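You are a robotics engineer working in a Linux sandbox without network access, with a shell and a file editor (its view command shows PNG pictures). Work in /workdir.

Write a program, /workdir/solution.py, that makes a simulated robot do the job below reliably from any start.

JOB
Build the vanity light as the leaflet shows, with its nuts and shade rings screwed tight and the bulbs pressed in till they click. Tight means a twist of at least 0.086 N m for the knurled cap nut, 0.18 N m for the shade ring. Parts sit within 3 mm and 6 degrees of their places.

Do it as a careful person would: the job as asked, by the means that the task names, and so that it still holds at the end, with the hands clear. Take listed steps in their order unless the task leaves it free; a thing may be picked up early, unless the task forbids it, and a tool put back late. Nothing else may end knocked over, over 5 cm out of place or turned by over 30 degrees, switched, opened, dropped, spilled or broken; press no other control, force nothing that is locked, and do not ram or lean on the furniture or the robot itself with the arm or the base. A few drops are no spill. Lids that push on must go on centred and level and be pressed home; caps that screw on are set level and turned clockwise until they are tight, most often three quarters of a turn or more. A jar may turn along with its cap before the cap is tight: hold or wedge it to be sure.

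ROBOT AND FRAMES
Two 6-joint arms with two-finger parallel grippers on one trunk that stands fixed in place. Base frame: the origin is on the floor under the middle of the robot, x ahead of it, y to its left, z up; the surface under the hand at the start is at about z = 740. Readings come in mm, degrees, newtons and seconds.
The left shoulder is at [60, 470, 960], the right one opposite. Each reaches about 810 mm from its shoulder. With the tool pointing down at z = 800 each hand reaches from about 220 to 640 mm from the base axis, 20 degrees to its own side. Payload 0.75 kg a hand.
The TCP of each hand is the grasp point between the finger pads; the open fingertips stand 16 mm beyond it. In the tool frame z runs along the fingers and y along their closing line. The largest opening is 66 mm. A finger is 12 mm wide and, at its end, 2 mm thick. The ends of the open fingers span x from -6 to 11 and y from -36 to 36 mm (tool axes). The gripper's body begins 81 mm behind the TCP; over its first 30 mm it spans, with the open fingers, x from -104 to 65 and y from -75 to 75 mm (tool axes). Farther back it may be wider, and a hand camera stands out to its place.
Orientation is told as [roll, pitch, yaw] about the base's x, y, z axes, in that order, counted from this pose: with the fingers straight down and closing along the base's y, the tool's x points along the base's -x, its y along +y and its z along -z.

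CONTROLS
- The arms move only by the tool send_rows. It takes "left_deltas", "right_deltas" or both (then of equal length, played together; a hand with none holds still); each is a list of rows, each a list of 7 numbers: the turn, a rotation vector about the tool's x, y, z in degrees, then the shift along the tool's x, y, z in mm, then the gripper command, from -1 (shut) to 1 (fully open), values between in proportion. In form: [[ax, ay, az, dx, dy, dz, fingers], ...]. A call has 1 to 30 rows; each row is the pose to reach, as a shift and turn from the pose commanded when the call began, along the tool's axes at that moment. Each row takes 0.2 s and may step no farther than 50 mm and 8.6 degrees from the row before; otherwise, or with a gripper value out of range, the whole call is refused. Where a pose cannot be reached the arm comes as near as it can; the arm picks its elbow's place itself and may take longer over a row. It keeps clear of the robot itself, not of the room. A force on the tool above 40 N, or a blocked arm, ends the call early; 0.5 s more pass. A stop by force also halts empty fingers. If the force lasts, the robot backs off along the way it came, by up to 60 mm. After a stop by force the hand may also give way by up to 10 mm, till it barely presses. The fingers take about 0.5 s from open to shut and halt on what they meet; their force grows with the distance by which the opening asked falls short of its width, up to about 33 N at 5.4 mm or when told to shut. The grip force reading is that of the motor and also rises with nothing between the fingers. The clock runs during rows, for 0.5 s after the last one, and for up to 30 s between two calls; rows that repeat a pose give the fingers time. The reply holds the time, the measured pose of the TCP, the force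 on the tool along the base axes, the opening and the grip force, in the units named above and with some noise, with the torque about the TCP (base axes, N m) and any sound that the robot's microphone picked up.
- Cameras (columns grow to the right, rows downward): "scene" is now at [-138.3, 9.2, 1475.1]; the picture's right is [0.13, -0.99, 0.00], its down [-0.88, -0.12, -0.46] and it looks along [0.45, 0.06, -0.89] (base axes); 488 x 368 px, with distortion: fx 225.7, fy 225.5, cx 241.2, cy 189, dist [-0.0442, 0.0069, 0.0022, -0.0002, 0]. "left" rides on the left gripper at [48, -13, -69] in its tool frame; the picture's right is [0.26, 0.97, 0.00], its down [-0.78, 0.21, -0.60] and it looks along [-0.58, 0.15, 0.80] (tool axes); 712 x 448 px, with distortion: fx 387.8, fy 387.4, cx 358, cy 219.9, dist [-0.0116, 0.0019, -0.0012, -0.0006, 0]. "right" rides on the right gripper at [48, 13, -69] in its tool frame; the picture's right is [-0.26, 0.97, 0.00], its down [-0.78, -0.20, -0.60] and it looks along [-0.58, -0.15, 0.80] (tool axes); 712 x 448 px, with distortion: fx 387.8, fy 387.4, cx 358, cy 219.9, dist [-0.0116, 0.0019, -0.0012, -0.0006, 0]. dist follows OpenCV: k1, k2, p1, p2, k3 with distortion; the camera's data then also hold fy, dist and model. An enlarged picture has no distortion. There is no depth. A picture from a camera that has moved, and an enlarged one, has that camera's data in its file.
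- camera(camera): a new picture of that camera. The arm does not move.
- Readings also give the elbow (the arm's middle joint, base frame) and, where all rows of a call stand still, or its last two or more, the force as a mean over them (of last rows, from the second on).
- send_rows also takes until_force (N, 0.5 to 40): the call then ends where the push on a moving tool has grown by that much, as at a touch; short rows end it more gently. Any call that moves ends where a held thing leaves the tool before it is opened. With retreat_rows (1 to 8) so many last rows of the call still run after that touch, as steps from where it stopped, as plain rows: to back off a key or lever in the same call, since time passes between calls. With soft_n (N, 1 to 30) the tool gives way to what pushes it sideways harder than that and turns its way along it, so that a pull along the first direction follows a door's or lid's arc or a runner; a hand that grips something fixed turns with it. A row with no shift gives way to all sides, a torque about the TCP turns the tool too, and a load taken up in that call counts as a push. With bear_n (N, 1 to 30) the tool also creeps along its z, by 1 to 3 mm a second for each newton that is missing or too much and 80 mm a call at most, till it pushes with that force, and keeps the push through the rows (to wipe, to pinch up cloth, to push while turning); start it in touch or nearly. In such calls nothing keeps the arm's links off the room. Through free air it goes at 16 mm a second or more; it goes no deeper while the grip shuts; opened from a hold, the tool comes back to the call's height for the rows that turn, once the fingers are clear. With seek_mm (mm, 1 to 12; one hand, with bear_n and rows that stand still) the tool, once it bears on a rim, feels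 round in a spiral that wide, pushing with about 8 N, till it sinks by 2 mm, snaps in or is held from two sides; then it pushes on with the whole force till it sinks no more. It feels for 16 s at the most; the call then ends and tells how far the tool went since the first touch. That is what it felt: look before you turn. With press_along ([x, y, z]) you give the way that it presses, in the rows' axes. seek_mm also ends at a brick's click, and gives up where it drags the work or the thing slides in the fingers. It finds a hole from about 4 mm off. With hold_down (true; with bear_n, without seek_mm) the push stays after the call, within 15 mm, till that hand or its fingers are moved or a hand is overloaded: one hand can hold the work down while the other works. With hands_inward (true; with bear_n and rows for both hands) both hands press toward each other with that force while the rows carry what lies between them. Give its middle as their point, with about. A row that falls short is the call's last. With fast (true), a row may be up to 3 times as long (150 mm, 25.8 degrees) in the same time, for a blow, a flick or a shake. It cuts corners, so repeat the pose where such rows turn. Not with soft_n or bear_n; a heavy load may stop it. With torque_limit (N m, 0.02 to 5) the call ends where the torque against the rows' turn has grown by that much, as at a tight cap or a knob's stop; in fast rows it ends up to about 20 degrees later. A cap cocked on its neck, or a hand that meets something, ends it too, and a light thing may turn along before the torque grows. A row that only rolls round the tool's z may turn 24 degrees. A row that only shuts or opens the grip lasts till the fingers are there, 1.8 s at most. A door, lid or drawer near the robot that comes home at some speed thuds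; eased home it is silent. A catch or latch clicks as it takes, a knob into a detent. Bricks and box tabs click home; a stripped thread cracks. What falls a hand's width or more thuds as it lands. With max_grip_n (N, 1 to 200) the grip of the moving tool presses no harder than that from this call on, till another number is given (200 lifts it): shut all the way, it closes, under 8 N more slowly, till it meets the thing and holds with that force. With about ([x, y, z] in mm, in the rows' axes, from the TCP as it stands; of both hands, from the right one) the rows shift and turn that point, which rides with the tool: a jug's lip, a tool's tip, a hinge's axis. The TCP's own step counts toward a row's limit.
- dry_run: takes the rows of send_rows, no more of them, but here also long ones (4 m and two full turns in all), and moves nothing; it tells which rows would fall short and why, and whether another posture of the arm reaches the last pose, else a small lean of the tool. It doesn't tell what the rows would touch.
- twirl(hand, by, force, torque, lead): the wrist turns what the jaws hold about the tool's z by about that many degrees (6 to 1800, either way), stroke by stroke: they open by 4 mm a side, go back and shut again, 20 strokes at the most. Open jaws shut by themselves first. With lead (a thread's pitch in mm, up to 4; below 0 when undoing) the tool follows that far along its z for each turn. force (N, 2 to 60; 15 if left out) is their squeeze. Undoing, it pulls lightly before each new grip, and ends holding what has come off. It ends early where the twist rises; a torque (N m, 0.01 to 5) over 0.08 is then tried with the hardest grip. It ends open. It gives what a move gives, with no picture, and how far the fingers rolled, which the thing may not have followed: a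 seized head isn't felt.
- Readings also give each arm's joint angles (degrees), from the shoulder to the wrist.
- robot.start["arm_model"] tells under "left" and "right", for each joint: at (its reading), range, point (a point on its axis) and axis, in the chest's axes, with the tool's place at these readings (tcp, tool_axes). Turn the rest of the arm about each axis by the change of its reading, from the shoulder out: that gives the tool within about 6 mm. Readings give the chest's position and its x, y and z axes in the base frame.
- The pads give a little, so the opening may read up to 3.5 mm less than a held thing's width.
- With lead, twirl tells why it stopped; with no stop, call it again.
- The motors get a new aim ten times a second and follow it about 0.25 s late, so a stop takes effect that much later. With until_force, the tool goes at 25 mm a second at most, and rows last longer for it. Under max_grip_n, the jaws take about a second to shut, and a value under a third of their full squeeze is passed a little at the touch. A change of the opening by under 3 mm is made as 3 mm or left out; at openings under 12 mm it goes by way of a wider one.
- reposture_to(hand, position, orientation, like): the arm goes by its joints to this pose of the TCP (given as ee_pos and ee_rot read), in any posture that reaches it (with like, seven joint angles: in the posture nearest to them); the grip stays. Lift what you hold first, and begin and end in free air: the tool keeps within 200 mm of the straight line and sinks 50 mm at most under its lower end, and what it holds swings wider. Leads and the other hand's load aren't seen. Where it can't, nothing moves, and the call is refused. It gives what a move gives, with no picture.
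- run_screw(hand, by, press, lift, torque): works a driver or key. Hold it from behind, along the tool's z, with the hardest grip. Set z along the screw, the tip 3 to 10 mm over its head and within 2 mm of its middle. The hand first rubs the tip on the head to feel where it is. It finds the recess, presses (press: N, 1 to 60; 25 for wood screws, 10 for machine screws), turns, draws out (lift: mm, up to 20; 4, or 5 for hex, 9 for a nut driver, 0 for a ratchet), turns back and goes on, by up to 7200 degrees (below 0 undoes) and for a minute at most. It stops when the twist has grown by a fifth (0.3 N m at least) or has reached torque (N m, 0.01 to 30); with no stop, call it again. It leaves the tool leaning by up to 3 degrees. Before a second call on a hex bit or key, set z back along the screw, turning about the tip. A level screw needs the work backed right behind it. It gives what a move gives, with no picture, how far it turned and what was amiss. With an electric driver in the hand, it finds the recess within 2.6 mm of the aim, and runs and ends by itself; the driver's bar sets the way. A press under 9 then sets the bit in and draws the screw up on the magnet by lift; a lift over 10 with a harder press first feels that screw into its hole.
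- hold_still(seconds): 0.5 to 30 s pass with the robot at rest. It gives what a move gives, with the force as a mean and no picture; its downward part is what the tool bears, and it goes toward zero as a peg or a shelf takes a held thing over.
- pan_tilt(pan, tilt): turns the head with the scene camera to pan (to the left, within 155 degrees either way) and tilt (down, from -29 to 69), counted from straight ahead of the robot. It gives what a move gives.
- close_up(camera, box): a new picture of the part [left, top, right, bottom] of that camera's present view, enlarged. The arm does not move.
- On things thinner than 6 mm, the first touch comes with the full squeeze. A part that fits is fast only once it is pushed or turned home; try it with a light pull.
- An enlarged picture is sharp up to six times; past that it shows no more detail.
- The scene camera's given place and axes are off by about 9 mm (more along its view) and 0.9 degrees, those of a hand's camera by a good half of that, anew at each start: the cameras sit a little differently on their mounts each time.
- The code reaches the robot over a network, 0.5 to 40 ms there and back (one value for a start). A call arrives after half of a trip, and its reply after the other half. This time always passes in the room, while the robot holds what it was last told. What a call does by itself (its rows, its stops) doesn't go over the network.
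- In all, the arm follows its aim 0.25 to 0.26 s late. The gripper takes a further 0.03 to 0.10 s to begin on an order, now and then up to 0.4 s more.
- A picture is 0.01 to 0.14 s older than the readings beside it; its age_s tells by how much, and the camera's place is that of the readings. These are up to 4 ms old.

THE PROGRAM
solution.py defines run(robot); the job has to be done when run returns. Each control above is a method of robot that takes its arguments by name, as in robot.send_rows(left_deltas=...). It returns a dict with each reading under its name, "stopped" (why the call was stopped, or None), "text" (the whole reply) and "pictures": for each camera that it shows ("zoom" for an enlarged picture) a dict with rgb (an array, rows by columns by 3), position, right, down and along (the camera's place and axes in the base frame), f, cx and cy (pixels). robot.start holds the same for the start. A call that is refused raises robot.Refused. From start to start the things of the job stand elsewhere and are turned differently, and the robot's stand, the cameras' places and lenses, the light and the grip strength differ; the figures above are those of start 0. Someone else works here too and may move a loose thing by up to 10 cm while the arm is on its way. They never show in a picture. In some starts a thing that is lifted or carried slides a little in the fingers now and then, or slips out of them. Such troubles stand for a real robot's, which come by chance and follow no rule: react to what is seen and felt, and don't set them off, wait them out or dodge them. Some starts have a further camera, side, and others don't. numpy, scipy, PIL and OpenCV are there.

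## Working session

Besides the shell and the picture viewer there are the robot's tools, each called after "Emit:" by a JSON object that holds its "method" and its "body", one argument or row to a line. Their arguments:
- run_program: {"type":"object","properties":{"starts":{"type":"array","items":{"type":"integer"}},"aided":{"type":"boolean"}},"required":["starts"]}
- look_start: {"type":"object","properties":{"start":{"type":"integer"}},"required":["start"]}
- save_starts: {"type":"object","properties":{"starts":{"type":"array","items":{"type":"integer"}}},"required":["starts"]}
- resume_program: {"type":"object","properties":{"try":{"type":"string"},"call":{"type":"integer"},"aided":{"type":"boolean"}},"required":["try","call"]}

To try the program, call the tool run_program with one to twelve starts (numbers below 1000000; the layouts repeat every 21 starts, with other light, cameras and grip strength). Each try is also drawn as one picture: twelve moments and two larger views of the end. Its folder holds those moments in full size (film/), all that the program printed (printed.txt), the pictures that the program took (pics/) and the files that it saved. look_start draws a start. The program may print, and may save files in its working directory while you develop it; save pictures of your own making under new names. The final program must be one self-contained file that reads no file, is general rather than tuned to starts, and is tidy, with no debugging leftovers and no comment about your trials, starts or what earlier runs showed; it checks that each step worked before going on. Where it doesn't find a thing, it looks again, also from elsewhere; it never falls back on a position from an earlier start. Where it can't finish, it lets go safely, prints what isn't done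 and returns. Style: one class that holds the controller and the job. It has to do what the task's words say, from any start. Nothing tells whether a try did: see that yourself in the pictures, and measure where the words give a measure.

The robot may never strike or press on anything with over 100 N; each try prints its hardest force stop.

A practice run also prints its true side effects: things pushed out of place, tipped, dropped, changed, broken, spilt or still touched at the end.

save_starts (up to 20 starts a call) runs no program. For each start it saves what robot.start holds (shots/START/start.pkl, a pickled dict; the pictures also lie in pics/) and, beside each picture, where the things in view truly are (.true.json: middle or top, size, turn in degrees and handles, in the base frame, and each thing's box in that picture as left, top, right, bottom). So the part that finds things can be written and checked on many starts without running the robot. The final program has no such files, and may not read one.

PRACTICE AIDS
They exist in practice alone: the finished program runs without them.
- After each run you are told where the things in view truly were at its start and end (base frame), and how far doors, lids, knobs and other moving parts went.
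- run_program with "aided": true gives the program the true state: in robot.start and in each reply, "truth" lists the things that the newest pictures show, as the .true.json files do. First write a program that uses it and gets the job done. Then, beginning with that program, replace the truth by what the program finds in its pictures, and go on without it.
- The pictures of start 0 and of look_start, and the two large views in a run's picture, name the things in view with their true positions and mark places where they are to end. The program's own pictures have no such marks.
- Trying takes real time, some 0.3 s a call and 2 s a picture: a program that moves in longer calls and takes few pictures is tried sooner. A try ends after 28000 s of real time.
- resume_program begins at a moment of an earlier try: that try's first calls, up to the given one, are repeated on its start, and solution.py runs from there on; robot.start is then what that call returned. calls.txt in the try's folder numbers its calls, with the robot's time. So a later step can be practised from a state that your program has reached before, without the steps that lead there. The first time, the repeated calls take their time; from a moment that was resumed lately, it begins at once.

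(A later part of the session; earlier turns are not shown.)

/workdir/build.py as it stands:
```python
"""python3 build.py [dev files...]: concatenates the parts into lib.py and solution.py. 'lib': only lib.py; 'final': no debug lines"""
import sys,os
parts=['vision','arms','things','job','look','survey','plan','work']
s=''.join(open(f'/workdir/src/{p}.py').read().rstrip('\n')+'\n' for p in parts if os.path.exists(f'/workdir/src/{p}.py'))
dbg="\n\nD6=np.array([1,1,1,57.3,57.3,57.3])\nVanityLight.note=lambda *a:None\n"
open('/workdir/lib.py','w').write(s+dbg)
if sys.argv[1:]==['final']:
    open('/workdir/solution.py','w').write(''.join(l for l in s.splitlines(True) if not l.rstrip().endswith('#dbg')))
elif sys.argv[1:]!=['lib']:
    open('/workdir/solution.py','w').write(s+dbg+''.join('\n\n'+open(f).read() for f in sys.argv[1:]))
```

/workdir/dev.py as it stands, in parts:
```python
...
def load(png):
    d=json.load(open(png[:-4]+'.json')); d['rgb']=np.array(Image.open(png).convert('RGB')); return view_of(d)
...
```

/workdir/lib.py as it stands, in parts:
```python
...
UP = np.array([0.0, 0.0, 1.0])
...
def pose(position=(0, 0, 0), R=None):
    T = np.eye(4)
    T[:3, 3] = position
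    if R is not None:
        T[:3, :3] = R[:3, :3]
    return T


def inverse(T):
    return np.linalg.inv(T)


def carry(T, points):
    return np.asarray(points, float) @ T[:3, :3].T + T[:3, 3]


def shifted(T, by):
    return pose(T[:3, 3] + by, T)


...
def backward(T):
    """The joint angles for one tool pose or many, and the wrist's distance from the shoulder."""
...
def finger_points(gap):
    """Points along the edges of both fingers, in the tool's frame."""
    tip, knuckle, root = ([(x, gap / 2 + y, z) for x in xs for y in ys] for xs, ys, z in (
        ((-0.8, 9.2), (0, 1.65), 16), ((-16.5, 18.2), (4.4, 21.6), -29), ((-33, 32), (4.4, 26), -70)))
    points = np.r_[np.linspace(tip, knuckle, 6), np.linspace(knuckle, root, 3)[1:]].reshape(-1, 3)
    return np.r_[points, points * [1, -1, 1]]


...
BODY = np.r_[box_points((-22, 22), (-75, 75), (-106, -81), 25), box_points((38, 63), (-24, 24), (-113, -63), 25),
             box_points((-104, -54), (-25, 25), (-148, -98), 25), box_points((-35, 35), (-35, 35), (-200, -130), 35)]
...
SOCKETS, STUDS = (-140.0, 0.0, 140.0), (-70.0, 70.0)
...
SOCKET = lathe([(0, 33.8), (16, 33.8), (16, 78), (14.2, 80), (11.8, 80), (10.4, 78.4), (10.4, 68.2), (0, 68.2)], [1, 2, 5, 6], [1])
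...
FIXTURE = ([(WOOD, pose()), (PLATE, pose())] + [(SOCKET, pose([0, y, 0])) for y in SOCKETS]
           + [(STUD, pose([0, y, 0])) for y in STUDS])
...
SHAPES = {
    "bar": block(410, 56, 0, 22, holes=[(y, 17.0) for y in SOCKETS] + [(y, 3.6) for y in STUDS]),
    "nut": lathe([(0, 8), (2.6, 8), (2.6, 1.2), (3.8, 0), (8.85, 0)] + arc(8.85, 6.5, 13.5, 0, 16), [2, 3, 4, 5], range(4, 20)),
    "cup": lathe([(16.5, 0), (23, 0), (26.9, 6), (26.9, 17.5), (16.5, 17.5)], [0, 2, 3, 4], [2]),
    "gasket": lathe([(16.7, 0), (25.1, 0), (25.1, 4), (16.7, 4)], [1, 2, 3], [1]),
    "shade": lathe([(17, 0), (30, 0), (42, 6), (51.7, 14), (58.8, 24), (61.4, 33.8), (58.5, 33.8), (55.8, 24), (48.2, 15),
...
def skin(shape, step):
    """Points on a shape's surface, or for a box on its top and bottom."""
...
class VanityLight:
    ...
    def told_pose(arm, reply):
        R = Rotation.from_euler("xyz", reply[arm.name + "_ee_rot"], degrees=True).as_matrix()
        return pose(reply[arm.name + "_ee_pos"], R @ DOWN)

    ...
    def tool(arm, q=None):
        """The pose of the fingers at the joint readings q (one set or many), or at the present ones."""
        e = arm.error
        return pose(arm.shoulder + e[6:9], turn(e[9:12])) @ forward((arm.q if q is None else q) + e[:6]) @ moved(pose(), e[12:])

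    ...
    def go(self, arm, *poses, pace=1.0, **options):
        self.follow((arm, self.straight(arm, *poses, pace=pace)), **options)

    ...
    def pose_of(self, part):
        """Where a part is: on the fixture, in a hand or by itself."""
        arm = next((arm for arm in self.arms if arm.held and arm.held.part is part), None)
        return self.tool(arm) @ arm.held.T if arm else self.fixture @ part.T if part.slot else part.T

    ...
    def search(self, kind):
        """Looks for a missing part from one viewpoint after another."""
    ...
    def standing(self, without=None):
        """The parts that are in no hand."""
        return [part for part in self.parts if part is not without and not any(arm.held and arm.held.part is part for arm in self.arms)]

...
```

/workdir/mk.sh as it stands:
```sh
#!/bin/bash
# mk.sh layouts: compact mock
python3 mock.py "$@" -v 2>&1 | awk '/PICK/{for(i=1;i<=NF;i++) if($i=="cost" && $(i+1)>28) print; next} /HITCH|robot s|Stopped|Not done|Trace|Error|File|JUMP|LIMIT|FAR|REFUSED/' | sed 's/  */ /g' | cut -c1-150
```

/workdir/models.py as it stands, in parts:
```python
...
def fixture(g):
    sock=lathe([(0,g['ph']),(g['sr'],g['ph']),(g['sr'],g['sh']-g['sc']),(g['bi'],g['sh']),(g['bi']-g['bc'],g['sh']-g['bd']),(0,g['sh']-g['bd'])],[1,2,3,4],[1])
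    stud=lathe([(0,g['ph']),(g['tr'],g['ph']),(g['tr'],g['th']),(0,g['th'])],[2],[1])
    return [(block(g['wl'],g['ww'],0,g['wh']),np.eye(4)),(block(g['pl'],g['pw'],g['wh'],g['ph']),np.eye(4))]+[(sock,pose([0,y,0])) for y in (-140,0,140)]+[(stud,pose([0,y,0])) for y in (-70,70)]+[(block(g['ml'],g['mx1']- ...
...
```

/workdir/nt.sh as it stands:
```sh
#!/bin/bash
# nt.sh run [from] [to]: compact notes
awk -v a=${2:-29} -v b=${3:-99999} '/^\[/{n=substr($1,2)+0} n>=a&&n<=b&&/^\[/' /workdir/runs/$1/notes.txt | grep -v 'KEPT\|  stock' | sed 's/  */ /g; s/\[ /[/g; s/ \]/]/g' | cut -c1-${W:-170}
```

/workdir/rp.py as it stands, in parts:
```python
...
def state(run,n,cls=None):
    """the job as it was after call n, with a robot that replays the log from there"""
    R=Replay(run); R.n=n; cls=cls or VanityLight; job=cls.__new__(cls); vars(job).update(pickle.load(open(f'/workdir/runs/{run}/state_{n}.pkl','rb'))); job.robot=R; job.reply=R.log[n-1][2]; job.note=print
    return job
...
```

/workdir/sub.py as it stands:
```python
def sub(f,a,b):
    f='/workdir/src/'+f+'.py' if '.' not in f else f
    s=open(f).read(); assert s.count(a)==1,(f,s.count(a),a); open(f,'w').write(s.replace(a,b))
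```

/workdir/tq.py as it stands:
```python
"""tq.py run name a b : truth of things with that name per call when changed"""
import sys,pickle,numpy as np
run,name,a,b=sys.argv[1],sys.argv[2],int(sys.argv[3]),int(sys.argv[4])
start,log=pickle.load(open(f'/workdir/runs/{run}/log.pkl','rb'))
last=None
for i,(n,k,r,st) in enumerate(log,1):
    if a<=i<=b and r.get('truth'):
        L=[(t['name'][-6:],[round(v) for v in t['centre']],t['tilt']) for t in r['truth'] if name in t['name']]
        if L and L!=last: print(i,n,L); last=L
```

View /workdir/runs/028_start129/film.png

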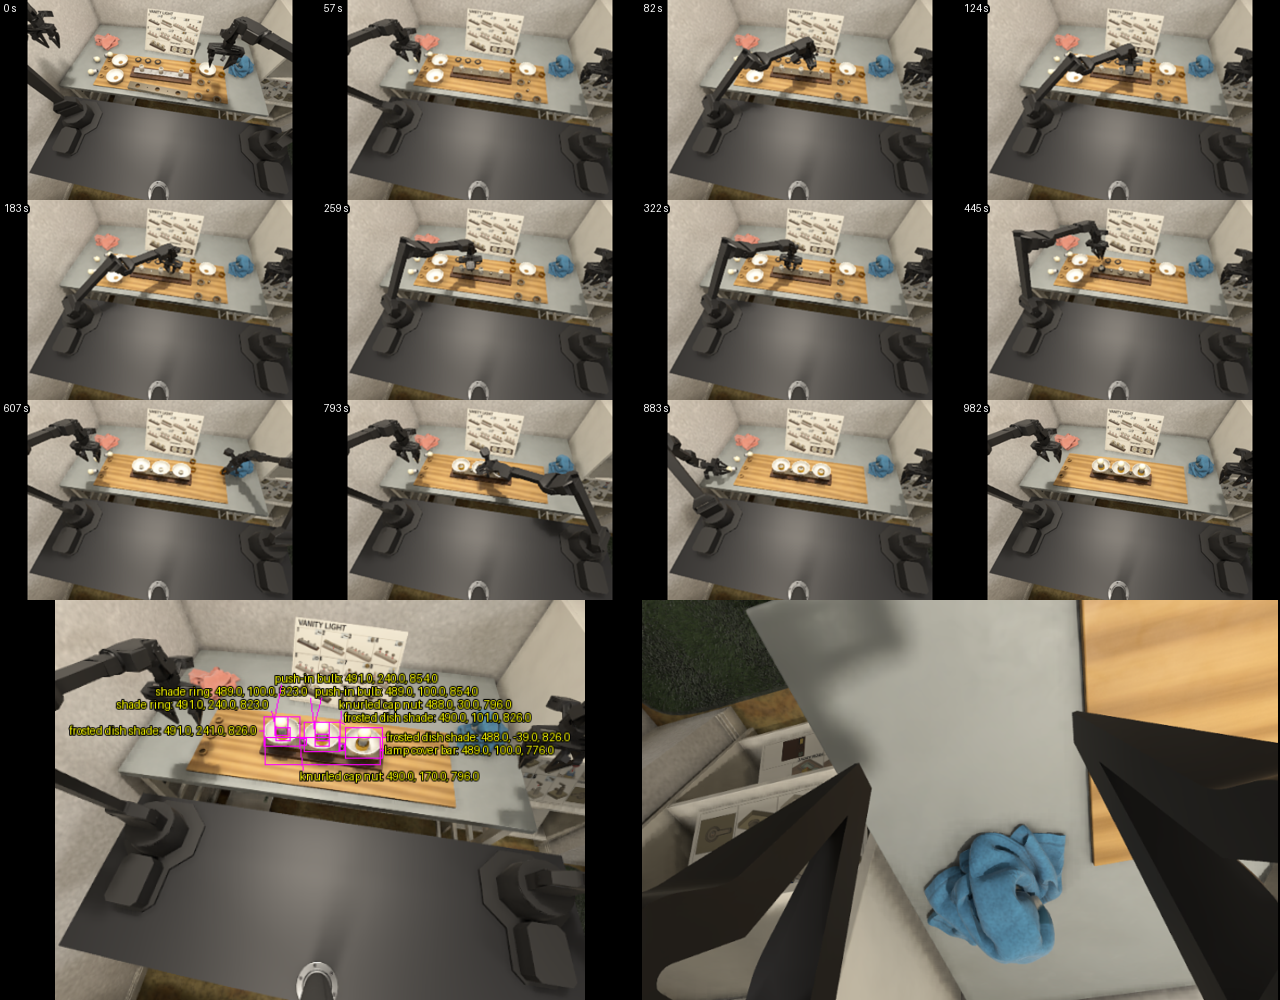

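```bash
cd /workdir && for d in runs/02[478]_*; do awk -v d=$d '/POST bulb/{post=$5" "$6" d"$10} /heard: snap/{s=1} / press [0-9]/{ if(s){print substr(d,6), post, $0; s=0} last=$0} /DELIVER|lower to|sought/{if(s){print substr(d,6),"early snap"; s=0}} /did not click/{print substr(d,6), post, "NOCLICK", last}' $d/notes.txt; done | sed 's/  */ /g; s/\[ /[/g' | awk '{for(i=1;i<=NF;i++) if($i=="press") dp=$(i+1); n[dp]++; if(dp>=21||/NOCLICK|early/) print} END{for(k in n) printf "depth %s: %d  ",k,n[k]}' | cut -c1-150
```

```text
024_start66 -140.0 right d594 [640 890.0] press 27 [2.9 3.03 -1.44 1.92 -1.89 0.01] [4.1, 5.2, 23.7]
024_start69 -140.0 left d593 [648 883.7] press 21 [2.45 -2.59 -2.71 -1.67 -1.64 0.09] [6.7, -7.8, 22.3]
027_start113 -140.0 left d595 [674 969.7] press 21 [2.16 -1.79 -1.99 -1.59 -1.35 0.14] [-5.5, 6.2, 16.5]
028_start128 -140.0 left d581 [562 806.5] press 21 [1.78 -2.04 -2.31 -1.41 -1.37 -0.04] [-2.6, 3.4, 19.1]
028_start129 -140.0 right d594 NOCLICK [669 937.4] press 34 [4.62 3.49 -1.66 2.57 -2.63 0.22] [-4.7, -6.0, 20.6]
028_start129 -140.0 right d594 [680 947.7] press 21 [2.72 2.2 -2.06 1.61 -1.52 -0.1 ] [6.8, 7.3, 19.1]
028_start132 -140.0 left d594 [615 894.8] press 21 [2.65 -2.33 -2.16 -1.46 -1.63 -0.06] [6.9, -6.7, 22.0]
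028_start133 0.0 left d589 [609 866.3] press 21 [1.77 -2.26 -3.31 -1.41 -1.38 -0.09] [-0.2, 1.8, 19.4]
028_start143 0.0 left d493 [611 867.7] press 21 [2.88 -1.55 -2.66 -0.98 -1.46 0.08] [-2.1, -0.5, 27.4]
depth 8: 3  depth 12: 36  depth 16: 25  depth 21: 7  depth 27: 1  depth 34: 1  
```

```bash
cd /workdir && W=140 ./nt.sh 028_start126 56 100 | grep -v 'TRUE\|seat\|UNSURE\|STOPPED' | head -48; python3 tq.py 028_start126 nut 60 92 | cut -c1-100; echo; W=140 ./nt.sh 028_start127 52 84 | grep -v 'TRUE\|seat\|UNSURE\|STOPPED'; python3 tq.py 028_start127 nut 55 84 | cut -c1-100
```

```text
[57 62.3] fixture hidden
[57 62.3] part 0.81 0.81 n59 [-1.66 -2.83 -1.41] axis [-0. -0.01 1.] z 747.6
[58 64.2] settle [0.74 1.24 2.16 0.01 -0.34 -0.33]
[59 65.1] gap 16.5 high -2.0
[60 66.2] DELIVER nut cost 6.4 -70.0 lean 35 d 561 q456 [21. 37. 148.]
[62 69.4] load 0.85 n63 [1.12 0.27 0.69 -1.18 -0.72 -0.85] at [1.25 0.26 18.43] gap 16.5
[62 69.4] calib 0.79 n212 chi 5 [2.1 -12.6 2.71 0.19 -1.56 0.03] fixture [-4.04 -6.93 -0.67]
[63 70.9] settle [-1.27 -0.3 0.79 0.2 -0.25 0.14]
[64 71.6] settle [1.09 1.94 4.73 0.64 -0.58 -0.38]
[65 72.3] settle [-0.66 1.98 1.1 0.56 -0.12 0.21]
[66 73.1] settle [0.06 0.3 -0.47 -0.11 -0.24 0.16]
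[67 74.2] lower to 42.0: 46.4 [0.82 -69.84] [0.6, -1.1, 9.2]
[68 85.3] > send_rows the right tool went since the first touch: [1.1, 2.0, 0.4]
[68 85.3] sought 46.9 [1.2 -67.76]
[69 86.4] HITCH the nut did not go onto its post
[69 86.4] DELIVER nut cost 4.7 -70.0 lean 36 d 549 q456 [25. 33. 143.]
[73 89.3] load 0.86 n63 [-2.33 -0.16 -2. 0.69 -8.39 0.58] at [-1.08 0.1 16.42] gap 16.5
[73 89.3] calib 0.77 n184 chi 0 [0.25 -0.27 0.3 0.07 0.15 -0.01] fixture [0.21 -0.24 0.05]
[74 90.9] settle [-0.7 1.79 -2.47 0.04 0.22 -0.15]
[75 91.8] settle [-1.42 0.75 -2.29 -0.43 0.45 0.2]
[76 92.7] settle [-0.29 -0.43 -2.7 -1.01 -0.31 0.68]
[77 93.4] settle [-0.57 -0.45 -2.13 -0.4 0.59 0.34]
[78 94.3] lower to 42.0: 54.0 [1.2 -66.94] [-6.6, -5.9, 8.9]
[79 106.5] > send_rows the right tool went since the first touch: [-1.3, 8.8, -4.7]
[79 106.5] sought 49.5 [-0.99 -57.99]
[80 107.7] HITCH the nut did not go onto its post
[80 107.7] DELIVER nut cost 5.9 -70.0 lean 44 d 538 q456 [-45. 30. -116.]
[84 114.0] load 0.90 n64 [-0.13 0.03 0.04 -0.06 -0.16 -0.06] at [-1.21 0.13 16.46] gap 16.5
[84 114.0] calib 0.71 n365 chi 5 [-0.46 -0.18 0.23 0.19 0.74 0.17] fixture [0.62 -0.05 0.08]
[85 115.4] settle [-0.15 0.27 0.32 0.06 -0.12 0.15]
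[86 116.3] lower to 42.0: 48.2 [0.82 -69.03] [-7.2, -8.7, 6.9]
[87 121.1] > send_rows the right tool went since the first touch: [-1.0, -1.3, -6.0]
[87 121.1] sought 42.5 [0.03 -70.54]
[96 132.1] calib 0.80 n154 chi 2 [-0.42 -1.53 0.71 0.26 -0.15 0.2] fixture [-0.56 -0.84 0.11]
[96 132.1] POST nut -70.0 left lean 0 d 545 q456 [-4. 68. -160.]
[97 133.3] settle [0.77 -0.58 -0.11 0.13 -0.21 0.39]
[98 134.1] settle [1.15 -0.5 1.86 0. -0.16 0.4]
[99 134.8] settle [0.72 -0.07 2.06 0.05 -0.02 0.4]
[100 136.1] grip 16.2 [-0.79 1.87 45.2] twist -0.060 turned 0
60 send_rows [('ap nut', [354, -237, 780], 1)]
61 send_rows [('ap nut', [473, 62, 834], 2)]
63 send_rows [('ap nut', [445, 81, 811], 1)]
64 send_rows [('ap nut', [442, 79, 807], 1)]
65 send_rows [('ap nut', [444, 79, 811], 1)]
66 send_rows [('ap nut', [443, 80, 812], 1)]
67 send_rows [('ap nut', [444, 80, 805], 1)]
68 send_rows [('ap nut', [444, 81, 806], 8)]
69 send_rows [('ap nut', [445, 82, 841], 6)]
70 send_rows [('ap nut', [476, 49, 859], 7)]
71 reposture_to [('ap nut', [473, 46, 836], 8)]
72 hold_still [('ap nut', [473, 45, 833], 8)]
74 send_rows [('ap nut', [444, 79, 814], 1)]
75 send_rows [('ap nut', [445, 80, 814], 1)]
76 send_rows [('ap nut', [444, 81, 814], 2)]
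77 send_rows [('ap nut', [444, 81, 814], 1)]
78 send_rows [('ap nut', [444, 83, 813], 2)]
79 send_rows [('ap nut', [442, 92, 808], 2)]
80 send_rows [('ap nut', [439, 81, 816], 1)]
81 send_rows [('ap nut', [404, 47, 841], 0)]
82 reposture_to [('ap nut', [412, 49, 838], 1)]
83 hold_still [('ap nut', [413, 50, 838], 1)]
85 send_rows [('ap nut', [443, 80, 812], 1)]
86 send_rows [('ap nut', [444, 81, 807], 1)]
87 send_rows [('ap nut', [443, 80, 801], 0)]

[52 59.3] gap 16.2 high -0.5
[53 60.6] DELIVER nut cost 4.8 -70.0 lean 35 d 552 q456 [23. 35. 148.]
[55 63.6] load 0.88 n55 [0.09 -0.07 -0.02 -0.06 -1.5 -0.04] at [0.34 -0.06 19.44] gap 16.2
[55 63.6] calib 0.78 n202 chi 2 [0.32 -4.99 3.42 -0. -0.77 0.02] fixture [-1.8 -2.48 -0.31]
[56 65.2] settle [0.06 0.73 0.25 0.29 -0.06 -0.09]
[57 65.9] settle [0.28 1.05 2.35 0.37 -0.09 -0.]
[58 66.6] settle [0.58 0.07 2.26 0.13 -0.18 -0.13]
[59 67.5] lower to 42.0: 46.0 [0.11 -69.17] [-1.3, -0.6, 6.3]
[60 76.7] > send_rows the right tool went since the first touch: [0.6, 1.7, -0.5]
[60 76.7] sought 45.6 [0.62 -67.09]
[61 77.8] HITCH the nut did not go onto its post
[61 77.8] DELIVER nut cost 4.8 -70.0 lean 36 d 544 q456 [25. 31. 145.]
[65 80.7] load 0.80 n51 [-1.55 0.22 -1.83 -0.53 -6.72 -0.43] at [-1.21 0.16 17.61] gap 16.2
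[65 80.7] calib 0.81 n177 chi 1 [0.04 0.25 0.85 0.05 -0.09 0.1] fixture [-0.01 0.03 0.02]
[66 82.3] settle [0.33 0.42 -0.04 0.35 0.17 -0.2]
[67 83.2] lower to 42.0: 52.2 [1.11 -67.08] [-1.8, 0.1, 10.0]
[68 95.3] > send_rows the right tool went since the first touch: [10.1, 1.0, -3.0]
[68 95.3] sought 49.5 [11.42 -66.45]
[69 96.5] HITCH the nut did not go onto its post
[69 96.5] DELIVER nut cost 5.7 -70.0 lean 43 d 537 q456 [-40. 30. -117.]
[73 103.0] load 0.84 n52 [0. 0.06 -0.08 -0.25 0.15 -0.23] at [-1.2 0.22 17.53] gap 16.2
[73 103.0] calib 0.74 n327 chi 6 [0.29 -0.01 0.52 -0.17 0.68 -0.15] fixture [0.29 0.48 -0.04]
[74 104.4] settle [0.42 -1.4 -1.4 0.04 0.27 0.05]
[75 105.1] settle [-1.88 1.71 -0.79 0.51 0.18 0.41]
[76 105.9] settle [0.06 0.01 0.15 -0.68 -0.85 1.07]
[77 106.8] lower to 42.0: 43.0 [-0.14 -70.76] [3.1, 2.4, 1.9]
[84 116.0] calib 0.80 n173 chi 2 [-0.41 -1.59 0.38 0.33 -0.1 0.1] fixture [-0.4 -0.8 0.05]
[84 116.0] POST nut -70.0 left lean 0 d 556 q456 [2. 74. -160.]
55 camera [('ap nut', [438, -202, 759], 0), ('ap nut', [473, 52, 834], 1)]
56 send_rows [('ap nut', [438, -202, 759], 0), ('ap nut', [443, 79, 811], 1)]
57 send_rows [('ap nut', [438, -202, 759], 0), ('ap nut', [443, 79, 809], 1)]
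58 send_rows [('ap nut', [438, -202, 759], 0), ('ap nut', [442, 79, 809], 1)]
59 send_rows [('ap nut', [438, -202, 759], 0), ('ap nut', [443, 80, 805], 1)]
60 send_rows [('ap nut', [438, -202, 759], 0), ('ap nut', [443, 81, 804], 4)]
61 send_rows [('ap nut', [438, -202, 759], 0), ('ap nut', [447, 82, 843], 4)]
62 send_rows [('ap nut', [438, -202, 759], 0), ('ap nut', [478, 52, 863], 4)]
63 reposture_to [('ap nut', [438, -202, 759], 0), ('ap nut', [475, 47, 837], 6)]
64 hold_still [('ap nut', [438, -202, 759], 0), ('ap nut', [475, 46, 836], 6)]
66 send_rows [('ap nut', [438, -202, 759], 0), ('ap nut', [443, 80, 812], 1)]
67 send_rows [('ap nut', [438, -202, 759], 0), ('ap nut', [444, 83, 811], 2)]
68 send_rows [('ap nut', [438, -202, 759], 0), ('ap nut', [454, 84, 808], 2)]
69 send_rows [('ap nut', [438, -202, 759], 0), ('ap nut', [451, 72, 822], 1)]
70 send_rows [('ap nut', [438, -202, 759], 0), ('ap nut', [418, 40, 847], 1)]
71 reposture_to [('ap nut', [438, -202, 759], 0), ('ap nut', [411, 47, 836], 1)]
72 hold_still [('ap nut', [438, -202, 759], 0), ('ap nut', [410, 47, 835], 1)]
74 send_rows [('ap nut', [438, -202, 759], 0), ('ap nut', [442, 82, 813], 1)]
75 send_rows [('ap nut', [438, -202, 759], 0), ('ap nut', [445, 79, 812], 1)]
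76 send_rows [('ap nut', [438, -202, 759], 0), ('ap nut', [443, 80, 811], 2)]
77 send_rows [('ap nut', [438, -202, 759], 0), ('ap nut', [443, 80, 801], 0)]
```

```bash
cd /workdir && cat rp.py | head -60
```

```text
"""dev: replay of logged runs with lib.py"""
import pickle,json,glob,os,sys,time
from lib import *
from PIL import Image
np.set_printoptions(precision=2,suppress=True,linewidth=200)
D6=np.array([1,1,1,57.3,57.3,57.3])
def fill(r): return {**r,'pictures':{c:{**p,'rgb':np.array(Image.open(p['file']).convert('RGB'))} for c,p in r['pictures'].items()}}
class Replay:
    class Refused(Exception): pass
    def __init__(self,run):
        self.run=run; s,self.log=pickle.load(open(f'/workdir/runs/{run}/log.pkl','rb')); self.n=0
        files=sorted(glob.glob(f'/workdir/runs/{run}/pics/*.png'),key=lambda f:int(os.path.basename(f).split('_')[0]))
        for c,p in s['pictures'].items(): p['file']=[f for f in files if f.endswith(f'_{c}.png')][0]
        files=[f for f in files if f not in [p['file'] for p in s['pictures'].values()]]
        self.start=fill(s)
        for l in self.log:
            for c,p in l[2]['pictures'].items():
                while not files[0].endswith(f'_{c}.png'): files.pop(0)
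                p['file']=files.pop(0)
    def __getattr__(self,name):
        def call(**k):
            n,kk,r,st=self.log[self.n]; self.n+=1
            assert n==name,(self.n,n,name)
            return fill(r)
        return call
def views(run):
    """job and all views of a run, by call number"""
    R=Replay(run); job=VanityLight(R); V={}
    for i,(n,k,r,st) in enumerate(R.log):
        if 'time_s' in r: job.take_readings(r)
        if n in('camera','close_up') and k['camera'] in('left','right'):
            R.n=i; arm=job.arms[k['camera']=='right']; V[i+1]=job.snap(arm,k.get('box')); V[i+1].zoom=n=='close_up'; V[i+1].n=i+1
    T={}
    for r in [R.start]+[l[2] for l in R.log]:
        for t in r.get('truth',[]): T[(t['name'],tuple(np.round(np.array(t['centre'])/4)))]=t
    return job,V,list(T.values())
def fixture_of(truth):
    g=np.mean([t['centre'] for t in truth if 'gasket' in t['name']],0); return pose([g[0]-130,g[1]-125,749])
def draw(view,solids,screens=(),scale=1,col=(0,255,0),img=None,spacing=4):
    if img is None: img=cv2.resize(view.rgb,None,fx=scale,fy=scale,interpolation=cv2.INTER_CUBIC)
    if solids:
        e=edges_of(view,solids,list(screens)+getattr(view,'screens',[]),spacing)
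        for u in e.uv:
            p=np.round((u+0.5)*scale-0.5).astype(int); cv2.circle(img,tuple(map(int,p)),1 if scale>1.5 else 0,col,-1)
    return img
def crop(view,img,X,size,scale=1):
    u=((project(view,np.array(X,float))+.5)*scale).astype(int); p=np.pad(img,((size,size),(size,size),(0,0))); u=np.clip(u,0,np.array(img.shape[1::-1]))
    return p[u[1]+size//2:u[1]+size//2+size,u[0]+size//2:u[0]+size//2+size]
def save(img,name='/workdir/m1.png'): Image.fromarray(img).save(name)
def grid(imgs,cols):
    h=max(i.shape[0] for i in imgs);w=max(i.shape[1] for i in imgs);rows=(len(imgs)+cols-1)//cols
    M=np.zeros((rows*h,cols*w,3),np.uint8)
    for k,i in enumerate(imgs): M[k//cols*h:k//cols*h+i.shape[0],k%cols*w:k%cols*w+i.shape[1]]=i
    return M
def state(run,n,cls=None):
    """the job as it was after call n, with a robot that replays the log from there"""
    R=Replay(run); R.n=n; cls=cls or VanityLight; job=cls.__new__(cls); vars(job).update(pickle.load(open(f'/workdir/runs/{run}/state_{n}.pkl','rb'))); job.robot=R; job.reply=R.log[n-1][2]; job.note=print
    return job
def view_at(job,n):
    """the view of call n (1-based)"""
```

```bash
cd /workdir && sed -n 60,90p rp.py; cat > cl.py <<'E'
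"""cl.py run call arm: fixture's things in the tool frame at a call"""
from rp import *
run,n,side=sys.argv[1],int(sys.argv[2]),sys.argv[3]
ks=sorted(int(f.split('_')[-1][:-4]) for f in glob.glob(f'/workdir/runs/{run}/state_*.pkl'))
k=min(x for x in ks if x>=n); job=state(run,k); R=job.robot; r=R.log[n-1][2]
arm=job.arms[side=='right']; arm.q=backward(shifted(job.told_pose(arm,r),-arm.shoulder))[0]; T=job.tool(arm)
print('tool in fixture',(inverse(job.fixture)@T)[:3],np.degrees(arm.q), r[side+'_force'], r[side+'_ft_torque'])
for y in SOCKETS:
    X=carry(inverse(T)@job.fixture@pose([0,y,0]),skin(SOCKET,3))
    P=np.r_[finger_points(r[side+'_finger_gap']),BODY]
    d=np.linalg.norm(X[:,None]-P[None],axis=-1); i,j=np.unravel_index(d.argmin(),d.shape)
    print(y,'nearest %.1f'%d.min(),X[i],P[j])
E
python3 cl.py 028_start126 67 right; python3 cl.py 028_start126 78 right; python3 cl.py 028_start127 59 right; python3 cl.py 028_start127 67 right;  python3 cl.py 028_start127 77 right
```

```text
    """the view of call n (1-based)"""
    R=job.robot
    for l in R.log[:n]:
        if 'time_s' in l[2]: last=l[2]
    job.take_readings(last); R.n=n-1; k=R.log[n-1][1]; return job.snap(job.arms[k['camera']=='right'],k.get('box'))
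def before(run,n):
    """the last kept state at or before call n"""
    return state(run,max(x for x in (int(f.split('_')[-1][:-4]) for f in glob.glob(f'/workdir/runs/{run}/state_*')) if x<=n))
tool in fixture [[  0.28   0.94   0.18  -3.15]
 [  0.76  -0.33   0.56 -81.05]
 [  0.59  -0.02  -0.81  60.57]] [ 50.42  52.24  61.93  24.35  33.41 143.09] [0.6, -1.1, 9.2] [-0.59, 0.13, 0.14]
-140.0 nearest 5.5 [-26.83  31.98 -44.4 ] [-24.75  32.05 -49.5 ]
0.0 nearest 46.2 [ 46.02 -20.75  41.75] [ 9.2 -9.9 16. ]
140.0 nearest 186.0 [152.81 -64.38 120.87] [ 9.2 -9.9 16. ]
tool in fixture [[  0.23   0.94   0.24  -2.52]
 [  0.66  -0.33   0.67 -77.23]
 [  0.71   0.    -0.7   66.53]] [ 49.97  49.64  70.38  44.    21.45 122.93] [-6.6, -5.9, 8.9] [-0.34, -0.15, -0.09]
-140.0 nearest 3.7 [-27.85  12.42 -47.41] [-24.75  12.65 -49.5 ]
0.0 nearest 41.5 [ 38.47 -19.94  43.61] [ 9.2 -9.9 16. ]
140.0 nearest 181.3 [131.98 -63.01 138.32] [ 9.2 -9.9 16. ]
tool in fixture [[  0.27   0.94   0.2   -3.84]
 [  0.76  -0.34   0.56 -80.33]
 [  0.59   0.    -0.8   61.46]] [ 50.44  51.24  63.78  25.13  31.15 144.28] [-1.3, -0.6, 6.3] [-0.32, 0.05, 0.07]
-140.0 nearest 6.6 [-29.04  13.1  -44.54] [-24.75  12.5  -49.5 ]
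0.0 nearest 45.6 [ 45.05 -20.3   42.07] [ 9.2  -9.75 16.  ]
140.0 nearest 185.3 [151.72 -64.63 120.97] [ 9.2  -9.75 16.  ]
tool in fixture [[  0.24   0.94   0.23  -2.78]
 [  0.68  -0.33   0.66 -77.77]
 [  0.7   -0.    -0.72  65.95]] [ 49.66  49.36  70.19  42.47  22.19 127.13] [-1.8, 0.1, 10.0] [-0.44, 0.07, 0.06]
-140.0 nearest 4.3 [-28.06  12.62 -46.75] [-24.75  12.5  -49.5 ]
0.0 nearest 42.1 [ 38.13 -20.12  44.82] [ 9.2  -9.75 16.  ]
140.0 nearest 181.9 [133.53 -63.79 137.34] [ 9.2  -9.75 16.  ]
tool in fixture [[  0.64   0.5    0.58  -9.69]
 [  0.35  -0.87   0.35 -76.34]
 [  0.68  -0.02  -0.73  56.64]] [  60.25   51.7    66.64  -39.06   29.41 -118.27] [3.1, 2.4, 1.9] [-0.24, 0.03, -0.1]
-140.0 nearest 15.2 [-12.24  44.06 -25.7 ] [-16.5  29.9 -29. ]
0.0 nearest 42.2 [ 28.68 -48.76  23.01] [ 11.   -13.94   7.  ]
140.0 nearest 180.7 [  90.28 -170.34   59.55] [ 16.4  -25.91 -20.  ]
```

```bash
cd /workdir && cat > cl.py <<'E'
"""cl.py run call arm: nearest things in the tool frame at a call"""
from rp import *
run,n,side=sys.argv[1],int(sys.argv[2]),sys.argv[3]
ks=sorted(int(f.split('_')[-1][:-4]) for f in glob.glob(f'/workdir/runs/{run}/state_*.pkl'))
k=min(x for x in ks if x>=n); job=state(run,k); R=job.robot; r=R.log[n-1][2]
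arm=job.arms[side=='right']; arm.q=backward(shifted(job.told_pose(arm,r),-arm.shoulder))[0]; T=job.tool(arm)
print(run,n,'tool',(inverse(job.fixture)@T)[:3,3],'z',T[:3,2],'gap',r[side+'_finger_gap'], r[side+'_force'], r[side+'_ft_torque'])
F=finger_points(r[side+'_finger_gap']).reshape(2,-1,4,3); F=np.concatenate([np.linspace(F[:,:-1],F[:,1:],4).reshape(-1,4,3)]); F=np.concatenate([np.linspace(F[:,a],F[:,b],5).reshape(-1,3) for a,b in((0,1),(2,3),(0,2),(1,3))])
P=np.r_[F,BODY]; L=[]
for name,shape,Q in [('fix',s,job.fixture@Q) for s,Q in FIXTURE]+[(p.kind,SHAPES[p.kind],job.pose_of(p)) for p in job.standing()]:
    X=carry(inverse(T)@Q,skin(shape,3))
    d=np.linalg.norm(X[:,None]-P[None],axis=-1); i,j=np.unravel_index(d.argmin(),d.shape); L.append((d.min(),name,X[i],P[j]))
for l in sorted(L,key=lambda l:l[0])[:3]: print('  %.1f'%l[0],*l[1:])
E
python3 cl.py 028_start129 504 left; W=140 ./nt.sh 028_start129 490 502 | grep PICK;  python3 cl.py 028_start129 688 left; python3 cl.py 027_start105 53 right; python3 cl.py 027_start109 125 right
```

```text
028_start129 504 tool [-113.51  -44.03   25.79] z [ 0.    0.01 -1.  ] gap 58.0 [-4.1, -4.0, 6.3] [0.4, -0.39, 0.09]
  0.5 ring [ 3.77 30.34  3.8 ] [ 3.31 30.17  4.  ]
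  6.7 shade [ -1.08  60.97 -67.07] [ -0.5  55.  -70. ]
  28.5 fix [-17.25  62.08  10.56] [-7.08 38.63 -2.  ]
[497 691.0] PICK ring left cost 0.1 grip 0 [378.1 67.28 749.] lean 0 d 516 q456 [0. 58. 21.] to 140.0
028_start129 688 tool [142.25 437.14  26.62] z [ 0.19  0.75 -0.63] gap 58.0 [5.1, -2.4, 3.5] [-0.09, 0.11, 0.17]
  91.6 shade [ -60.74 -107.84 -249.15] [ -35.  -35. -200.]
  108.6 fix [ -89.62 -130.65 -171.03] [ -79.  -25. -148.]
  114.0 bar [ -76.82 -141.   -203.2 ] [ -35.  -35. -200.]
027_start105 53 tool [ -29.55 -369.79   17.89] z [-0.01 -0.57 -0.82] gap 32.0 [1.9, 6.3, 5.4] [0.26, 0.02, -0.04]
  16.9 cup [ 72.29  23.18 -48.9 ] [ 63.  24. -63.]
  26.0 cup [ 36.99 -55.64 -25.59] [ 20.5  -38.33 -35.83]
  59.4 fix [121.93  -0.32 -80.6 ] [ 63.   0. -88.]
027_start109 125 tool [ 181.07 -211.8    19.01] z [ 0.54  0.3  -0.79] gap 31.7 [18.0, 12.9, -2.5] [-0.07, 0.08, 0.05]
  7.7 nut [-2.49  8.38 16.92] [-0.8  15.85 16.  ]
  12.8 ring [-21.71 -13.24  -8.64] [-10.22 -18.49 -11.  ]
  18.0 bar [-120.91  -19.98  -94.17] [-104.  -25.  -98.]
```

```bash
cd /workdir && python3 - <<'E'
from sub import sub
sub('arms','''((-16.5, 18.2), (4.4, 21.6), -29), ((-33, 32), (4.4, 26), -70)))
    points = np.r_[np.linspace(tip, knuckle, 6), np.linspace(knuckle, root, 3)[1:]].reshape(-1, 3)''','''((-21.5, 18.2), (4.4, 21.6), -29), ((-41, 32), (4.4, 34), -70)))
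    points = np.r_[np.linspace(tip, knuckle, 6), np.linspace(knuckle, root, 4)[1:]].reshape(-1, 3)''')
sub('work','''        hover, sunk = shifted(T, UP * 6), 0.0
''','''        hover, aside = shifted(T, UP * 6), np.zeros(3)
''')
sub('work','''        for depth in (4, 8, 12, 16, 21, 27, 34):
            self.go(arm, shifted(T, UP * -depth), pace=0.2, free=False)
            sunk = T[2, 3] - self.tool(arm)[2, 3]
''','''        for depth in (4, 8, 12, 16, 21, 27, 34, 41):
            self.go(arm, shifted(T, aside - UP * depth), pace=0.2, free=False)
            *drift, sunk = (T - self.tool(arm))[:3, 3]
            aside[:2] += 0.6 * np.array(drift)
''')
sub('work','''        """Presses a bulb down by its top till it clicks."""''','''        """Presses a bulb down by its top till it clicks, and steers against the arm's drift under that load."""''')
E
python3 build.py lib && (./mk.sh 0 1 2 3 4 5 6 7 8 9 > /tmp/a.txt & ./mk.sh 10 11 12 13 14 15 16 17 18 19 > /tmp/b.txt; wait); cat /tmp/a.txt /tmp/b.txt
```

```text
0 robot s 669 calls 418 pics 73 real 37 {}
1 robot s 666 calls 418 pics 73 real 65 {}
2 robot s 662 calls 416 pics 73 real 34 {}
3 robot s 682 calls 422 pics 71 real 30 {('pick', 'ring'): (-1, 361), ('fly', 'deliver', 'shade'): (3, 408)}
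 85 PICK nut right cost 42.7 grip 44 [627.64 -53.47 748.85] to [318.17 -14.38]
4 robot s 659 calls 410 pics 71 real 38 {}
5 robot s 661 calls 411 pics 69 real 34 {}
6 robot s 694 calls 434 pics 77 real 34 {}
7 robot s 670 calls 419 pics 71 real 32 {}
8 robot s 658 calls 414 pics 71 real 33 {('fly', 'pick', 'ring'): (-1, 451)}
9 robot s 656 calls 410 pics 71 real 36 {}
10 robot s 627 calls 390 pics 67 real 40 {}
11 robot s 603 calls 376 pics 65 real 41 {('pick', 'ring'): (12, 476)}
12 robot s 674 calls 422 pics 73 real 46 {}
13 robot s 655 calls 408 pics 71 real 28 {}
14 robot s 640 calls 400 pics 69 real 38 {}
15 robot s 650 calls 408 pics 71 real 34 {('fly', 'deliver', 'bulb'): (1, 610)}
16 robot s 662 calls 411 pics 69 real 34 {}
17 robot s 683 calls 428 pics 75 real 38 {}
18 robot s 648 calls 410 pics 71 real 36 {}
19 robot s 681 calls 428 pics 75 real 49 {}
```

```bash
cd /workdir && python3 mock.py 11 -v 2>&1 | grep -i 'ring' | sed 's/  */ /g' | cut -c1-150 | head -20; grep -n "overlap\|relief" mock.py
```

```text
 358 PICK ring left cost 0.4 grip 0 [573. 305. 749.2] to 0.0
 364 DELIVER ring cost 0.0 0.0 
 374 POST ring 0.0 left 
 409 POST ring 0.0 left 
 416 PICK ring left cost 1.8 grip 4 [607. 213. 749.2] to -140.0
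 422 DELIVER ring cost 1.2 -140.0 
 432 POST ring -140.0 left 
 467 POST ring -140.0 left 
 474 PICK ring left cost 3.6 grip 3 [533. 330. 749.] to 140.0
 480 DELIVER ring cost 0.7 140.0 
 490 POST ring 140.0 left 
 526 POST ring 140.0 left 
11 robot s 603 calls 376 pics 65 real 25 {('pick', 'ring'): (12, 476)}
22:                self.worst.append((max(overlap(ground.tight,P,BODY)+5,overlap(ground.tight,P,finger_points(s.gap)) if self.job.doing[0]=='fly' else -99,overlap(ground.tight,P@h.T,skin(SHAPES[h.part.kind],8))-3 if h and self.job.doing[0]=='fly' else -99),self.job.doing,round(self.t)))
25:        ground=self.job.relief(self.job.standing())
```

```bash
cd /workdir && cat mock.py | cut -c1-260
```

```text
"""dev: kinematic mock (no vision): python3 mock.py layouts..."""
from pl1 import *
class Mock:
    class Refused(Exception): pass
    def __init__(self,job):
        self.job=job; self.t=0; self.width=0; self.turns=0; self.calls=0; self.worst=[]; self.pics=0
        self.a={a.name:Record(q=a.q.copy(),aim=a.q.copy(),gap=66.,arm=a) for a in job.arms}
    def reply(self,stopped=None,text=''):
        r={'stopped':stopped,'text':text,'time_s':self.t}; self.calls+=1
        for n,s in self.a.items():
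            T=shifted(forward(s.q),s.arm.shoulder); r[n+'_ee_pos']=T[:3,3]; r[n+'_ee_rot']=Rotation.from_matrix(T[:3,:3]@DOWN).as_euler('xyz',degrees=True)
            r[n+'_finger_gap']=s.gap; r[n+'_force']=np.zeros(3); r[n+'_ft_torque']=UP*.4*(self.turns>2); r[n+'_grasp_force']=5
        return r
    def move(self,s,T,ground=None):
        q,d=backward(T)
        if d>604: print('   FAR',d)
        if ground is not None:
            if abs(q-s.aim).max()>.6: print('   JUMP',np.degrees(q-s.aim).round(),np.degrees(q).round(),self.job.doing)
            if (abs(np.degrees(q))>[180,106,175,178,125,178]).any() or q[4]<.1: print('   LIMIT',np.degrees(q).round(),self.job.doing)
            for t in (.25,.5,.75,1):
                P=shifted(forward(s.q+(q-s.aim)*t),s.arm.shoulder); h=s.arm.held
                self.worst.append((max(overlap(ground.tight,P,BODY)+5,overlap(ground.tight,P,finger_points(s.gap)) if self.job.doing[0]=='fly' else -99,overlap(ground.tight,P@h.T,skin(SHAPES[h.part.kind],8))-3 if h and self.job.doing[0]=='fly' else -99),self.j
        s.aim=q; lo,hi=friction(q); s.q=np.clip(s.q,q-hi,q-lo)
    def send_rows(self,fast=False,torque_limit=None,**k):
        ground=self.job.relief(self.job.standing())
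        for n,s in self.a.items():
            if n+'_deltas' not in k: continue
            rows=np.array(k[n+'_deltas'],float); assert len(rows)<=30 and abs(rows[:,6]).max()<=1
            R=np.vstack([np.zeros(7),rows]); tr=Rotation.from_rotvec(R[:,:3],degrees=True); da=np.degrees((tr[:-1].inv()*tr[1:]).magnitude()); ds=np.linalg.norm(np.diff(R[:,3:6],axis=0),axis=1)
            pure=(abs(R[:,[0,1,3,4,5]]).max()==0)
            if ds.max()>50*(3 if fast else 1) or da.max()>(24 if pure else 25.8 if fast else 8.6): print('   REFUSED',ds.max(),da.max(),self.job.doing)
            T0=forward(s.aim)
            for r in rows:
                self.move(s,T0@pose(r[3:6],turn(np.radians(r[:3]))),ground); want=(r[6]+1)*33
                g=max(want,self.width) if want<s.gap else want
                if abs(g-s.gap)>5 and len(rows)<3: self.t+=.5
                s.gap=g
        self.t+=.2*len(rows)+.55
        if torque_limit:
            self.turns+=1
            if self.turns>2:
                for s in self.a.values(): s.aim=s.q.copy()
                return self.reply('torque')
        return self.reply(text='heard: snap')
    def hold_still(self,seconds): self.t+=seconds; return self.reply()
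    def reposture_to(self,hand,position,orientation):
        s=self.a[hand]; self.move(s,pose(np.array(position)-s.arm.shoulder,Rotation.from_euler('xyz',orientation,degrees=True).as_matrix()@DOWN)); self.t+=2
        return self.reply()
class M(VanityLight):
    doing=('',); clear=2.5
    def snap(self,arm,box=None):
        self.robot.pics+=1; return self.placed(Record(**vars(arm.lens),arm=arm,gap=arm.gap,q=arm.q))
    def sight_fixture(self,view,least=25,score=0): return True
    def fit_part(self,view,kind,guesses,*a,**k): return Record(T=guesses[8] if len(guesses)==17 else guesses[0] if len(guesses)%5 or a[1]!=6 else view.tool@view.arm.held.T,worth=.9,score=.9,count=99)
    def take(self,arm,part,P,grip,early): self.robot.width=np.mean(grip.gaps); super().take(arm,part,P,grip,early)
    def pick(self,parts,early=False):
        self.doing=('pick',parts[0].kind); super().pick(parts,early)
    def run_down(self,slot): self.robot.turns=0; slot.turned=THREADS[slot.kind].turns-600; self.robot.width=THREADS[slot.kind].width; self.doing=('screw',slot.kind); super().run_down(slot)
    def tighten(self,slot): self.doing=('tighten',slot.kind); super().tighten(slot); self.robot.turns=0
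    def push_home(self,slot,lean): self.robot.width=0; self.doing=("push",slot.kind); super().push_home(slot,lean)
    def press(self,slot): self.robot.width=0; self.doing=('press',); super().press(slot)
    def deliver(self,arm): self.doing=('deliver',arm.held.part.kind); super().deliver(arm)
    def fly(self,*a,**k):
        d=self.doing; self.doing=('fly',)+d
        try: super().fly(*a,**k)
        finally: self.doing=d
    def sight_post(self,view,slot): return Record(score=.9*(slot.kind=="bulb" or "-p" not in sys.argv),worth=.9,height=KINDS[slot.kind].seat,T=self.fixture@slot.part.T)
    def prove(self,*a): pass
    def told(self,*a): return ''
    def note(self,*a):
        if a[0]=='HITCH' or VERB: print('  ',round(self.robot.t),*a)
VERB='-v' in sys.argv
if __name__=='__main__':
  for s in map(int,[a for a in sys.argv[1:] if a[0]!='-']):
    job=make(s,np.random.default_rng(s)); job.__class__=M; job.robot=Mock(job); t=time.time()
    if len(job.parts)<18:
        for k in ('ring','bulb'):
            while job.missing(k): job.parts.append(Record(kind=k,T=pose(carry(job.mat,[90,-20,0])) if k=='ring' else lying(k,carry(job.mat,[-100+100*job.missing(k),570,-9]),s),slot=None,failed=[],askew=False,waits=0))
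    if '-b' in sys.argv:
        n=max(job.loose('nut'),key=lambda p:p.T[0,3]); sh=min(job.loose('shade'),key=lambda p:np.linalg.norm(p.T[:3,3]-n.T[:3,3])); a=job.nearest_arm(n.T[:3,3])
        sh.T=pose(np.r_[(n.T[:3,3]-unit((n.T[:3,3]-a.shoulder)*[1,1,0])*85)[:2],749]); print('moved',sh.T[:3,3])
    for a,y in zip(job.arms,(200,-80)): job.jump(a,pose([235,y,1100],DOWN))
    job.work()
    W={}
    for w,d,tt in job.robot.worst:
        if w>W.get(d,(-1,))[0]: W[d]=(round(float(w)),tt)
    print(s,'robot s %.0f calls %d pics %d real %.0f'%(job.robot.t,job.robot.calls,job.robot.pics,time.time()-t),W)
```

```bash
cd /workdir && sed 's/^        s.aim=q; lo,hi/        if ground is not None and self.worst[-1][0]>3: P=shifted(forward(q),s.arm.shoulder); X=carry(P,BODY); k=np.argmax(ground.tight[cells(X)]-X[:,2]); print("OVER",round(self.t),self.worst[-1][0],P[:3,3].round(),P[:3,2].round(2),BODY[k],X[k].round(),np.degrees(q).round())\n        s.aim=q; lo,hi/' mock.py > /tmp/mock2.py && cp /tmp/mock2.py mock2.py && python3 mock2.py 11 -v 2>&1 | grep  'OVER\|PICK ring' | sed 's/  */ /g' | cut -c1-170; rm mock2.py
```

```text
 358 PICK ring left cost 0.4 grip 0 [573. 305. 749.2] to 0.0
 416 PICK ring left cost 1.8 grip 4 [607. 213. 749.2] to -140.0
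 474 PICK ring left cost 3.6 grip 3 [533. 330. 749.] to 140.0
OVER 476 11.575665894141594 [543. 331. 776.] [-0.31 -0.12 -0.94] [ 63. 24. -63.] [498. 341. 856.] [-12. 55. 58. -11. 84. -29.]
```

```bash
cd /workdir && grep -l crack runs/0*/notes.txt; cat > tw.py <<'E'
import sys,glob,re,numpy as np
out={'nut':[],'ring':[]}; free={'nut':[],'ring':[]}
for d in sorted(sum((glob.glob(f'/workdir/runs/{p}_*/notes.txt') for p in sys.argv[1:]),[])):
    cur=None; L=open(d).read().split('\n')
    for l in L+['POST end -25.]']:
        if 'POST' in l or 'PICK' in l or 'HITCH' in l:
            if cur and cur[1]:
                (free if 'not tight' in l else out)[cur[0]].append((d[14:26],cur[1]))
            cur=None
            m=re.search(r'POST (nut|ring).*-25\.\]',l)
            if m: cur=(m[1],[])
        m=re.search(r'twist (\S+)',l)
        if m and cur: cur[1].append(float(m[1]))
for k in out:
    print(k,len(out[k]),'peaks',sorted(round(max(t),2) for _,t in out[k]))
    for n,t in sorted(out[k],key=lambda x:max(x[1]))[:6]: print('   ',n,t)
    for n,t in free[k]: print('  free',n,'max %.2f mean %.2f n%d'%(max(t),np.mean(t),len(t)))
E
python3 tw.py 024 027 028
```

```text
nut 51 peaks [0.19, 0.19, 0.19, 0.19, 0.2, 0.2, 0.2, 0.2, 0.2, 0.2, 0.2, 0.2, 0.21, 0.21, 0.21, 0.21, 0.21, 0.21, 0.21, 0.22, 0.22, 0.22, 0.22, 0.22, 0.22, 0.22, 0.22, 0.23, 0.23, 0.23, 0.23, 0.23, 0.23, 0.23, 0.24, 0.24, 0.24, 0.24, 0.24, 0.24, 0.25, 0.25, 0.26, 0.26, 0.26, 0.26, 0.28, 0.29, 0.3, 0.3, 0.32]
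    024_start82/ [0.019, 0.1, 0.17, 0.19]
    028_start130 [0.06, 0.149, 0.13, 0.1, 0.079, 0.13, 0.109, 0.19, 0.18]
    027_start105 [0.028, 0.13, 0.1, 0.17, 0.181, 0.191]
    027_start114 [0.02, 0.14, 0.141, 0.131, 0.171, 0.191]
    024_start66/ [0.022, 0.099, 0.026, 0.145, 0.197, 0.197]
    028_start132 [0.048, 0.132, 0.192, 0.199]
  free 024_start67/ max -0.02 mean -0.02 n1
  free 027_start112 max 0.06 mean 0.03 n10
  free 028_start129 max 0.02 mean 0.02 n1
  free 028_start133 max 0.05 mean 0.03 n5
  free 028_start133 max 0.08 mean 0.05 n10
  free 028_start136 max 0.07 mean 0.02 n10
ring 74 peaks [0.32, 0.32, 0.34, 0.34, 0.35, 0.35, 0.35, 0.35, 0.35, 0.35, 0.36, 0.36, 0.36, 0.36, 0.36, 0.37, 0.37, 0.37, 0.37, 0.37, 0.38, 0.38, 0.38, 0.38, 0.38, 0.39, 0.39, 0.39, 0.39, 0.39, 0.39, 0.4, 0.4, 0.4, 0.4, 0.41, 0.41, 0.41, 0.41, 0.41, 0.41, 0.42, 0.42, 0.43, 0.43, 0.43, 0.43, 0.43, 0.44, 0.44, 0.44, 0.44, 0.44, 0.44, 0.44, 0.44, 0.44, 0.45, 0.45, 0.45, 0.45, 0.45, 0.46, 0.46, 0.46, 0.46, 0.48, 0.48, 0.48, 0.48, 0.49, 0.51, 0.52, 0.52]
    027_start112 [0.0, 0.291, 0.32]
    028_start143 [-0.02, 0.29, 0.32]
    028_start132 [0.05, 0.269, 0.34]
    028_start132 [0.01, 0.312, 0.342]
    027_start111 [-0.02, 0.262, 0.349]
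    024_start66/ [-0.013, 0.169, 0.09, 0.19, 0.319, 0.35]
  free 024_start71/ max 0.12 mean 0.07 n20
  free 028_start129 max 0.04 mean 0.04 n1
  free 028_start130 max 0.11 mean 0.07 n20
```

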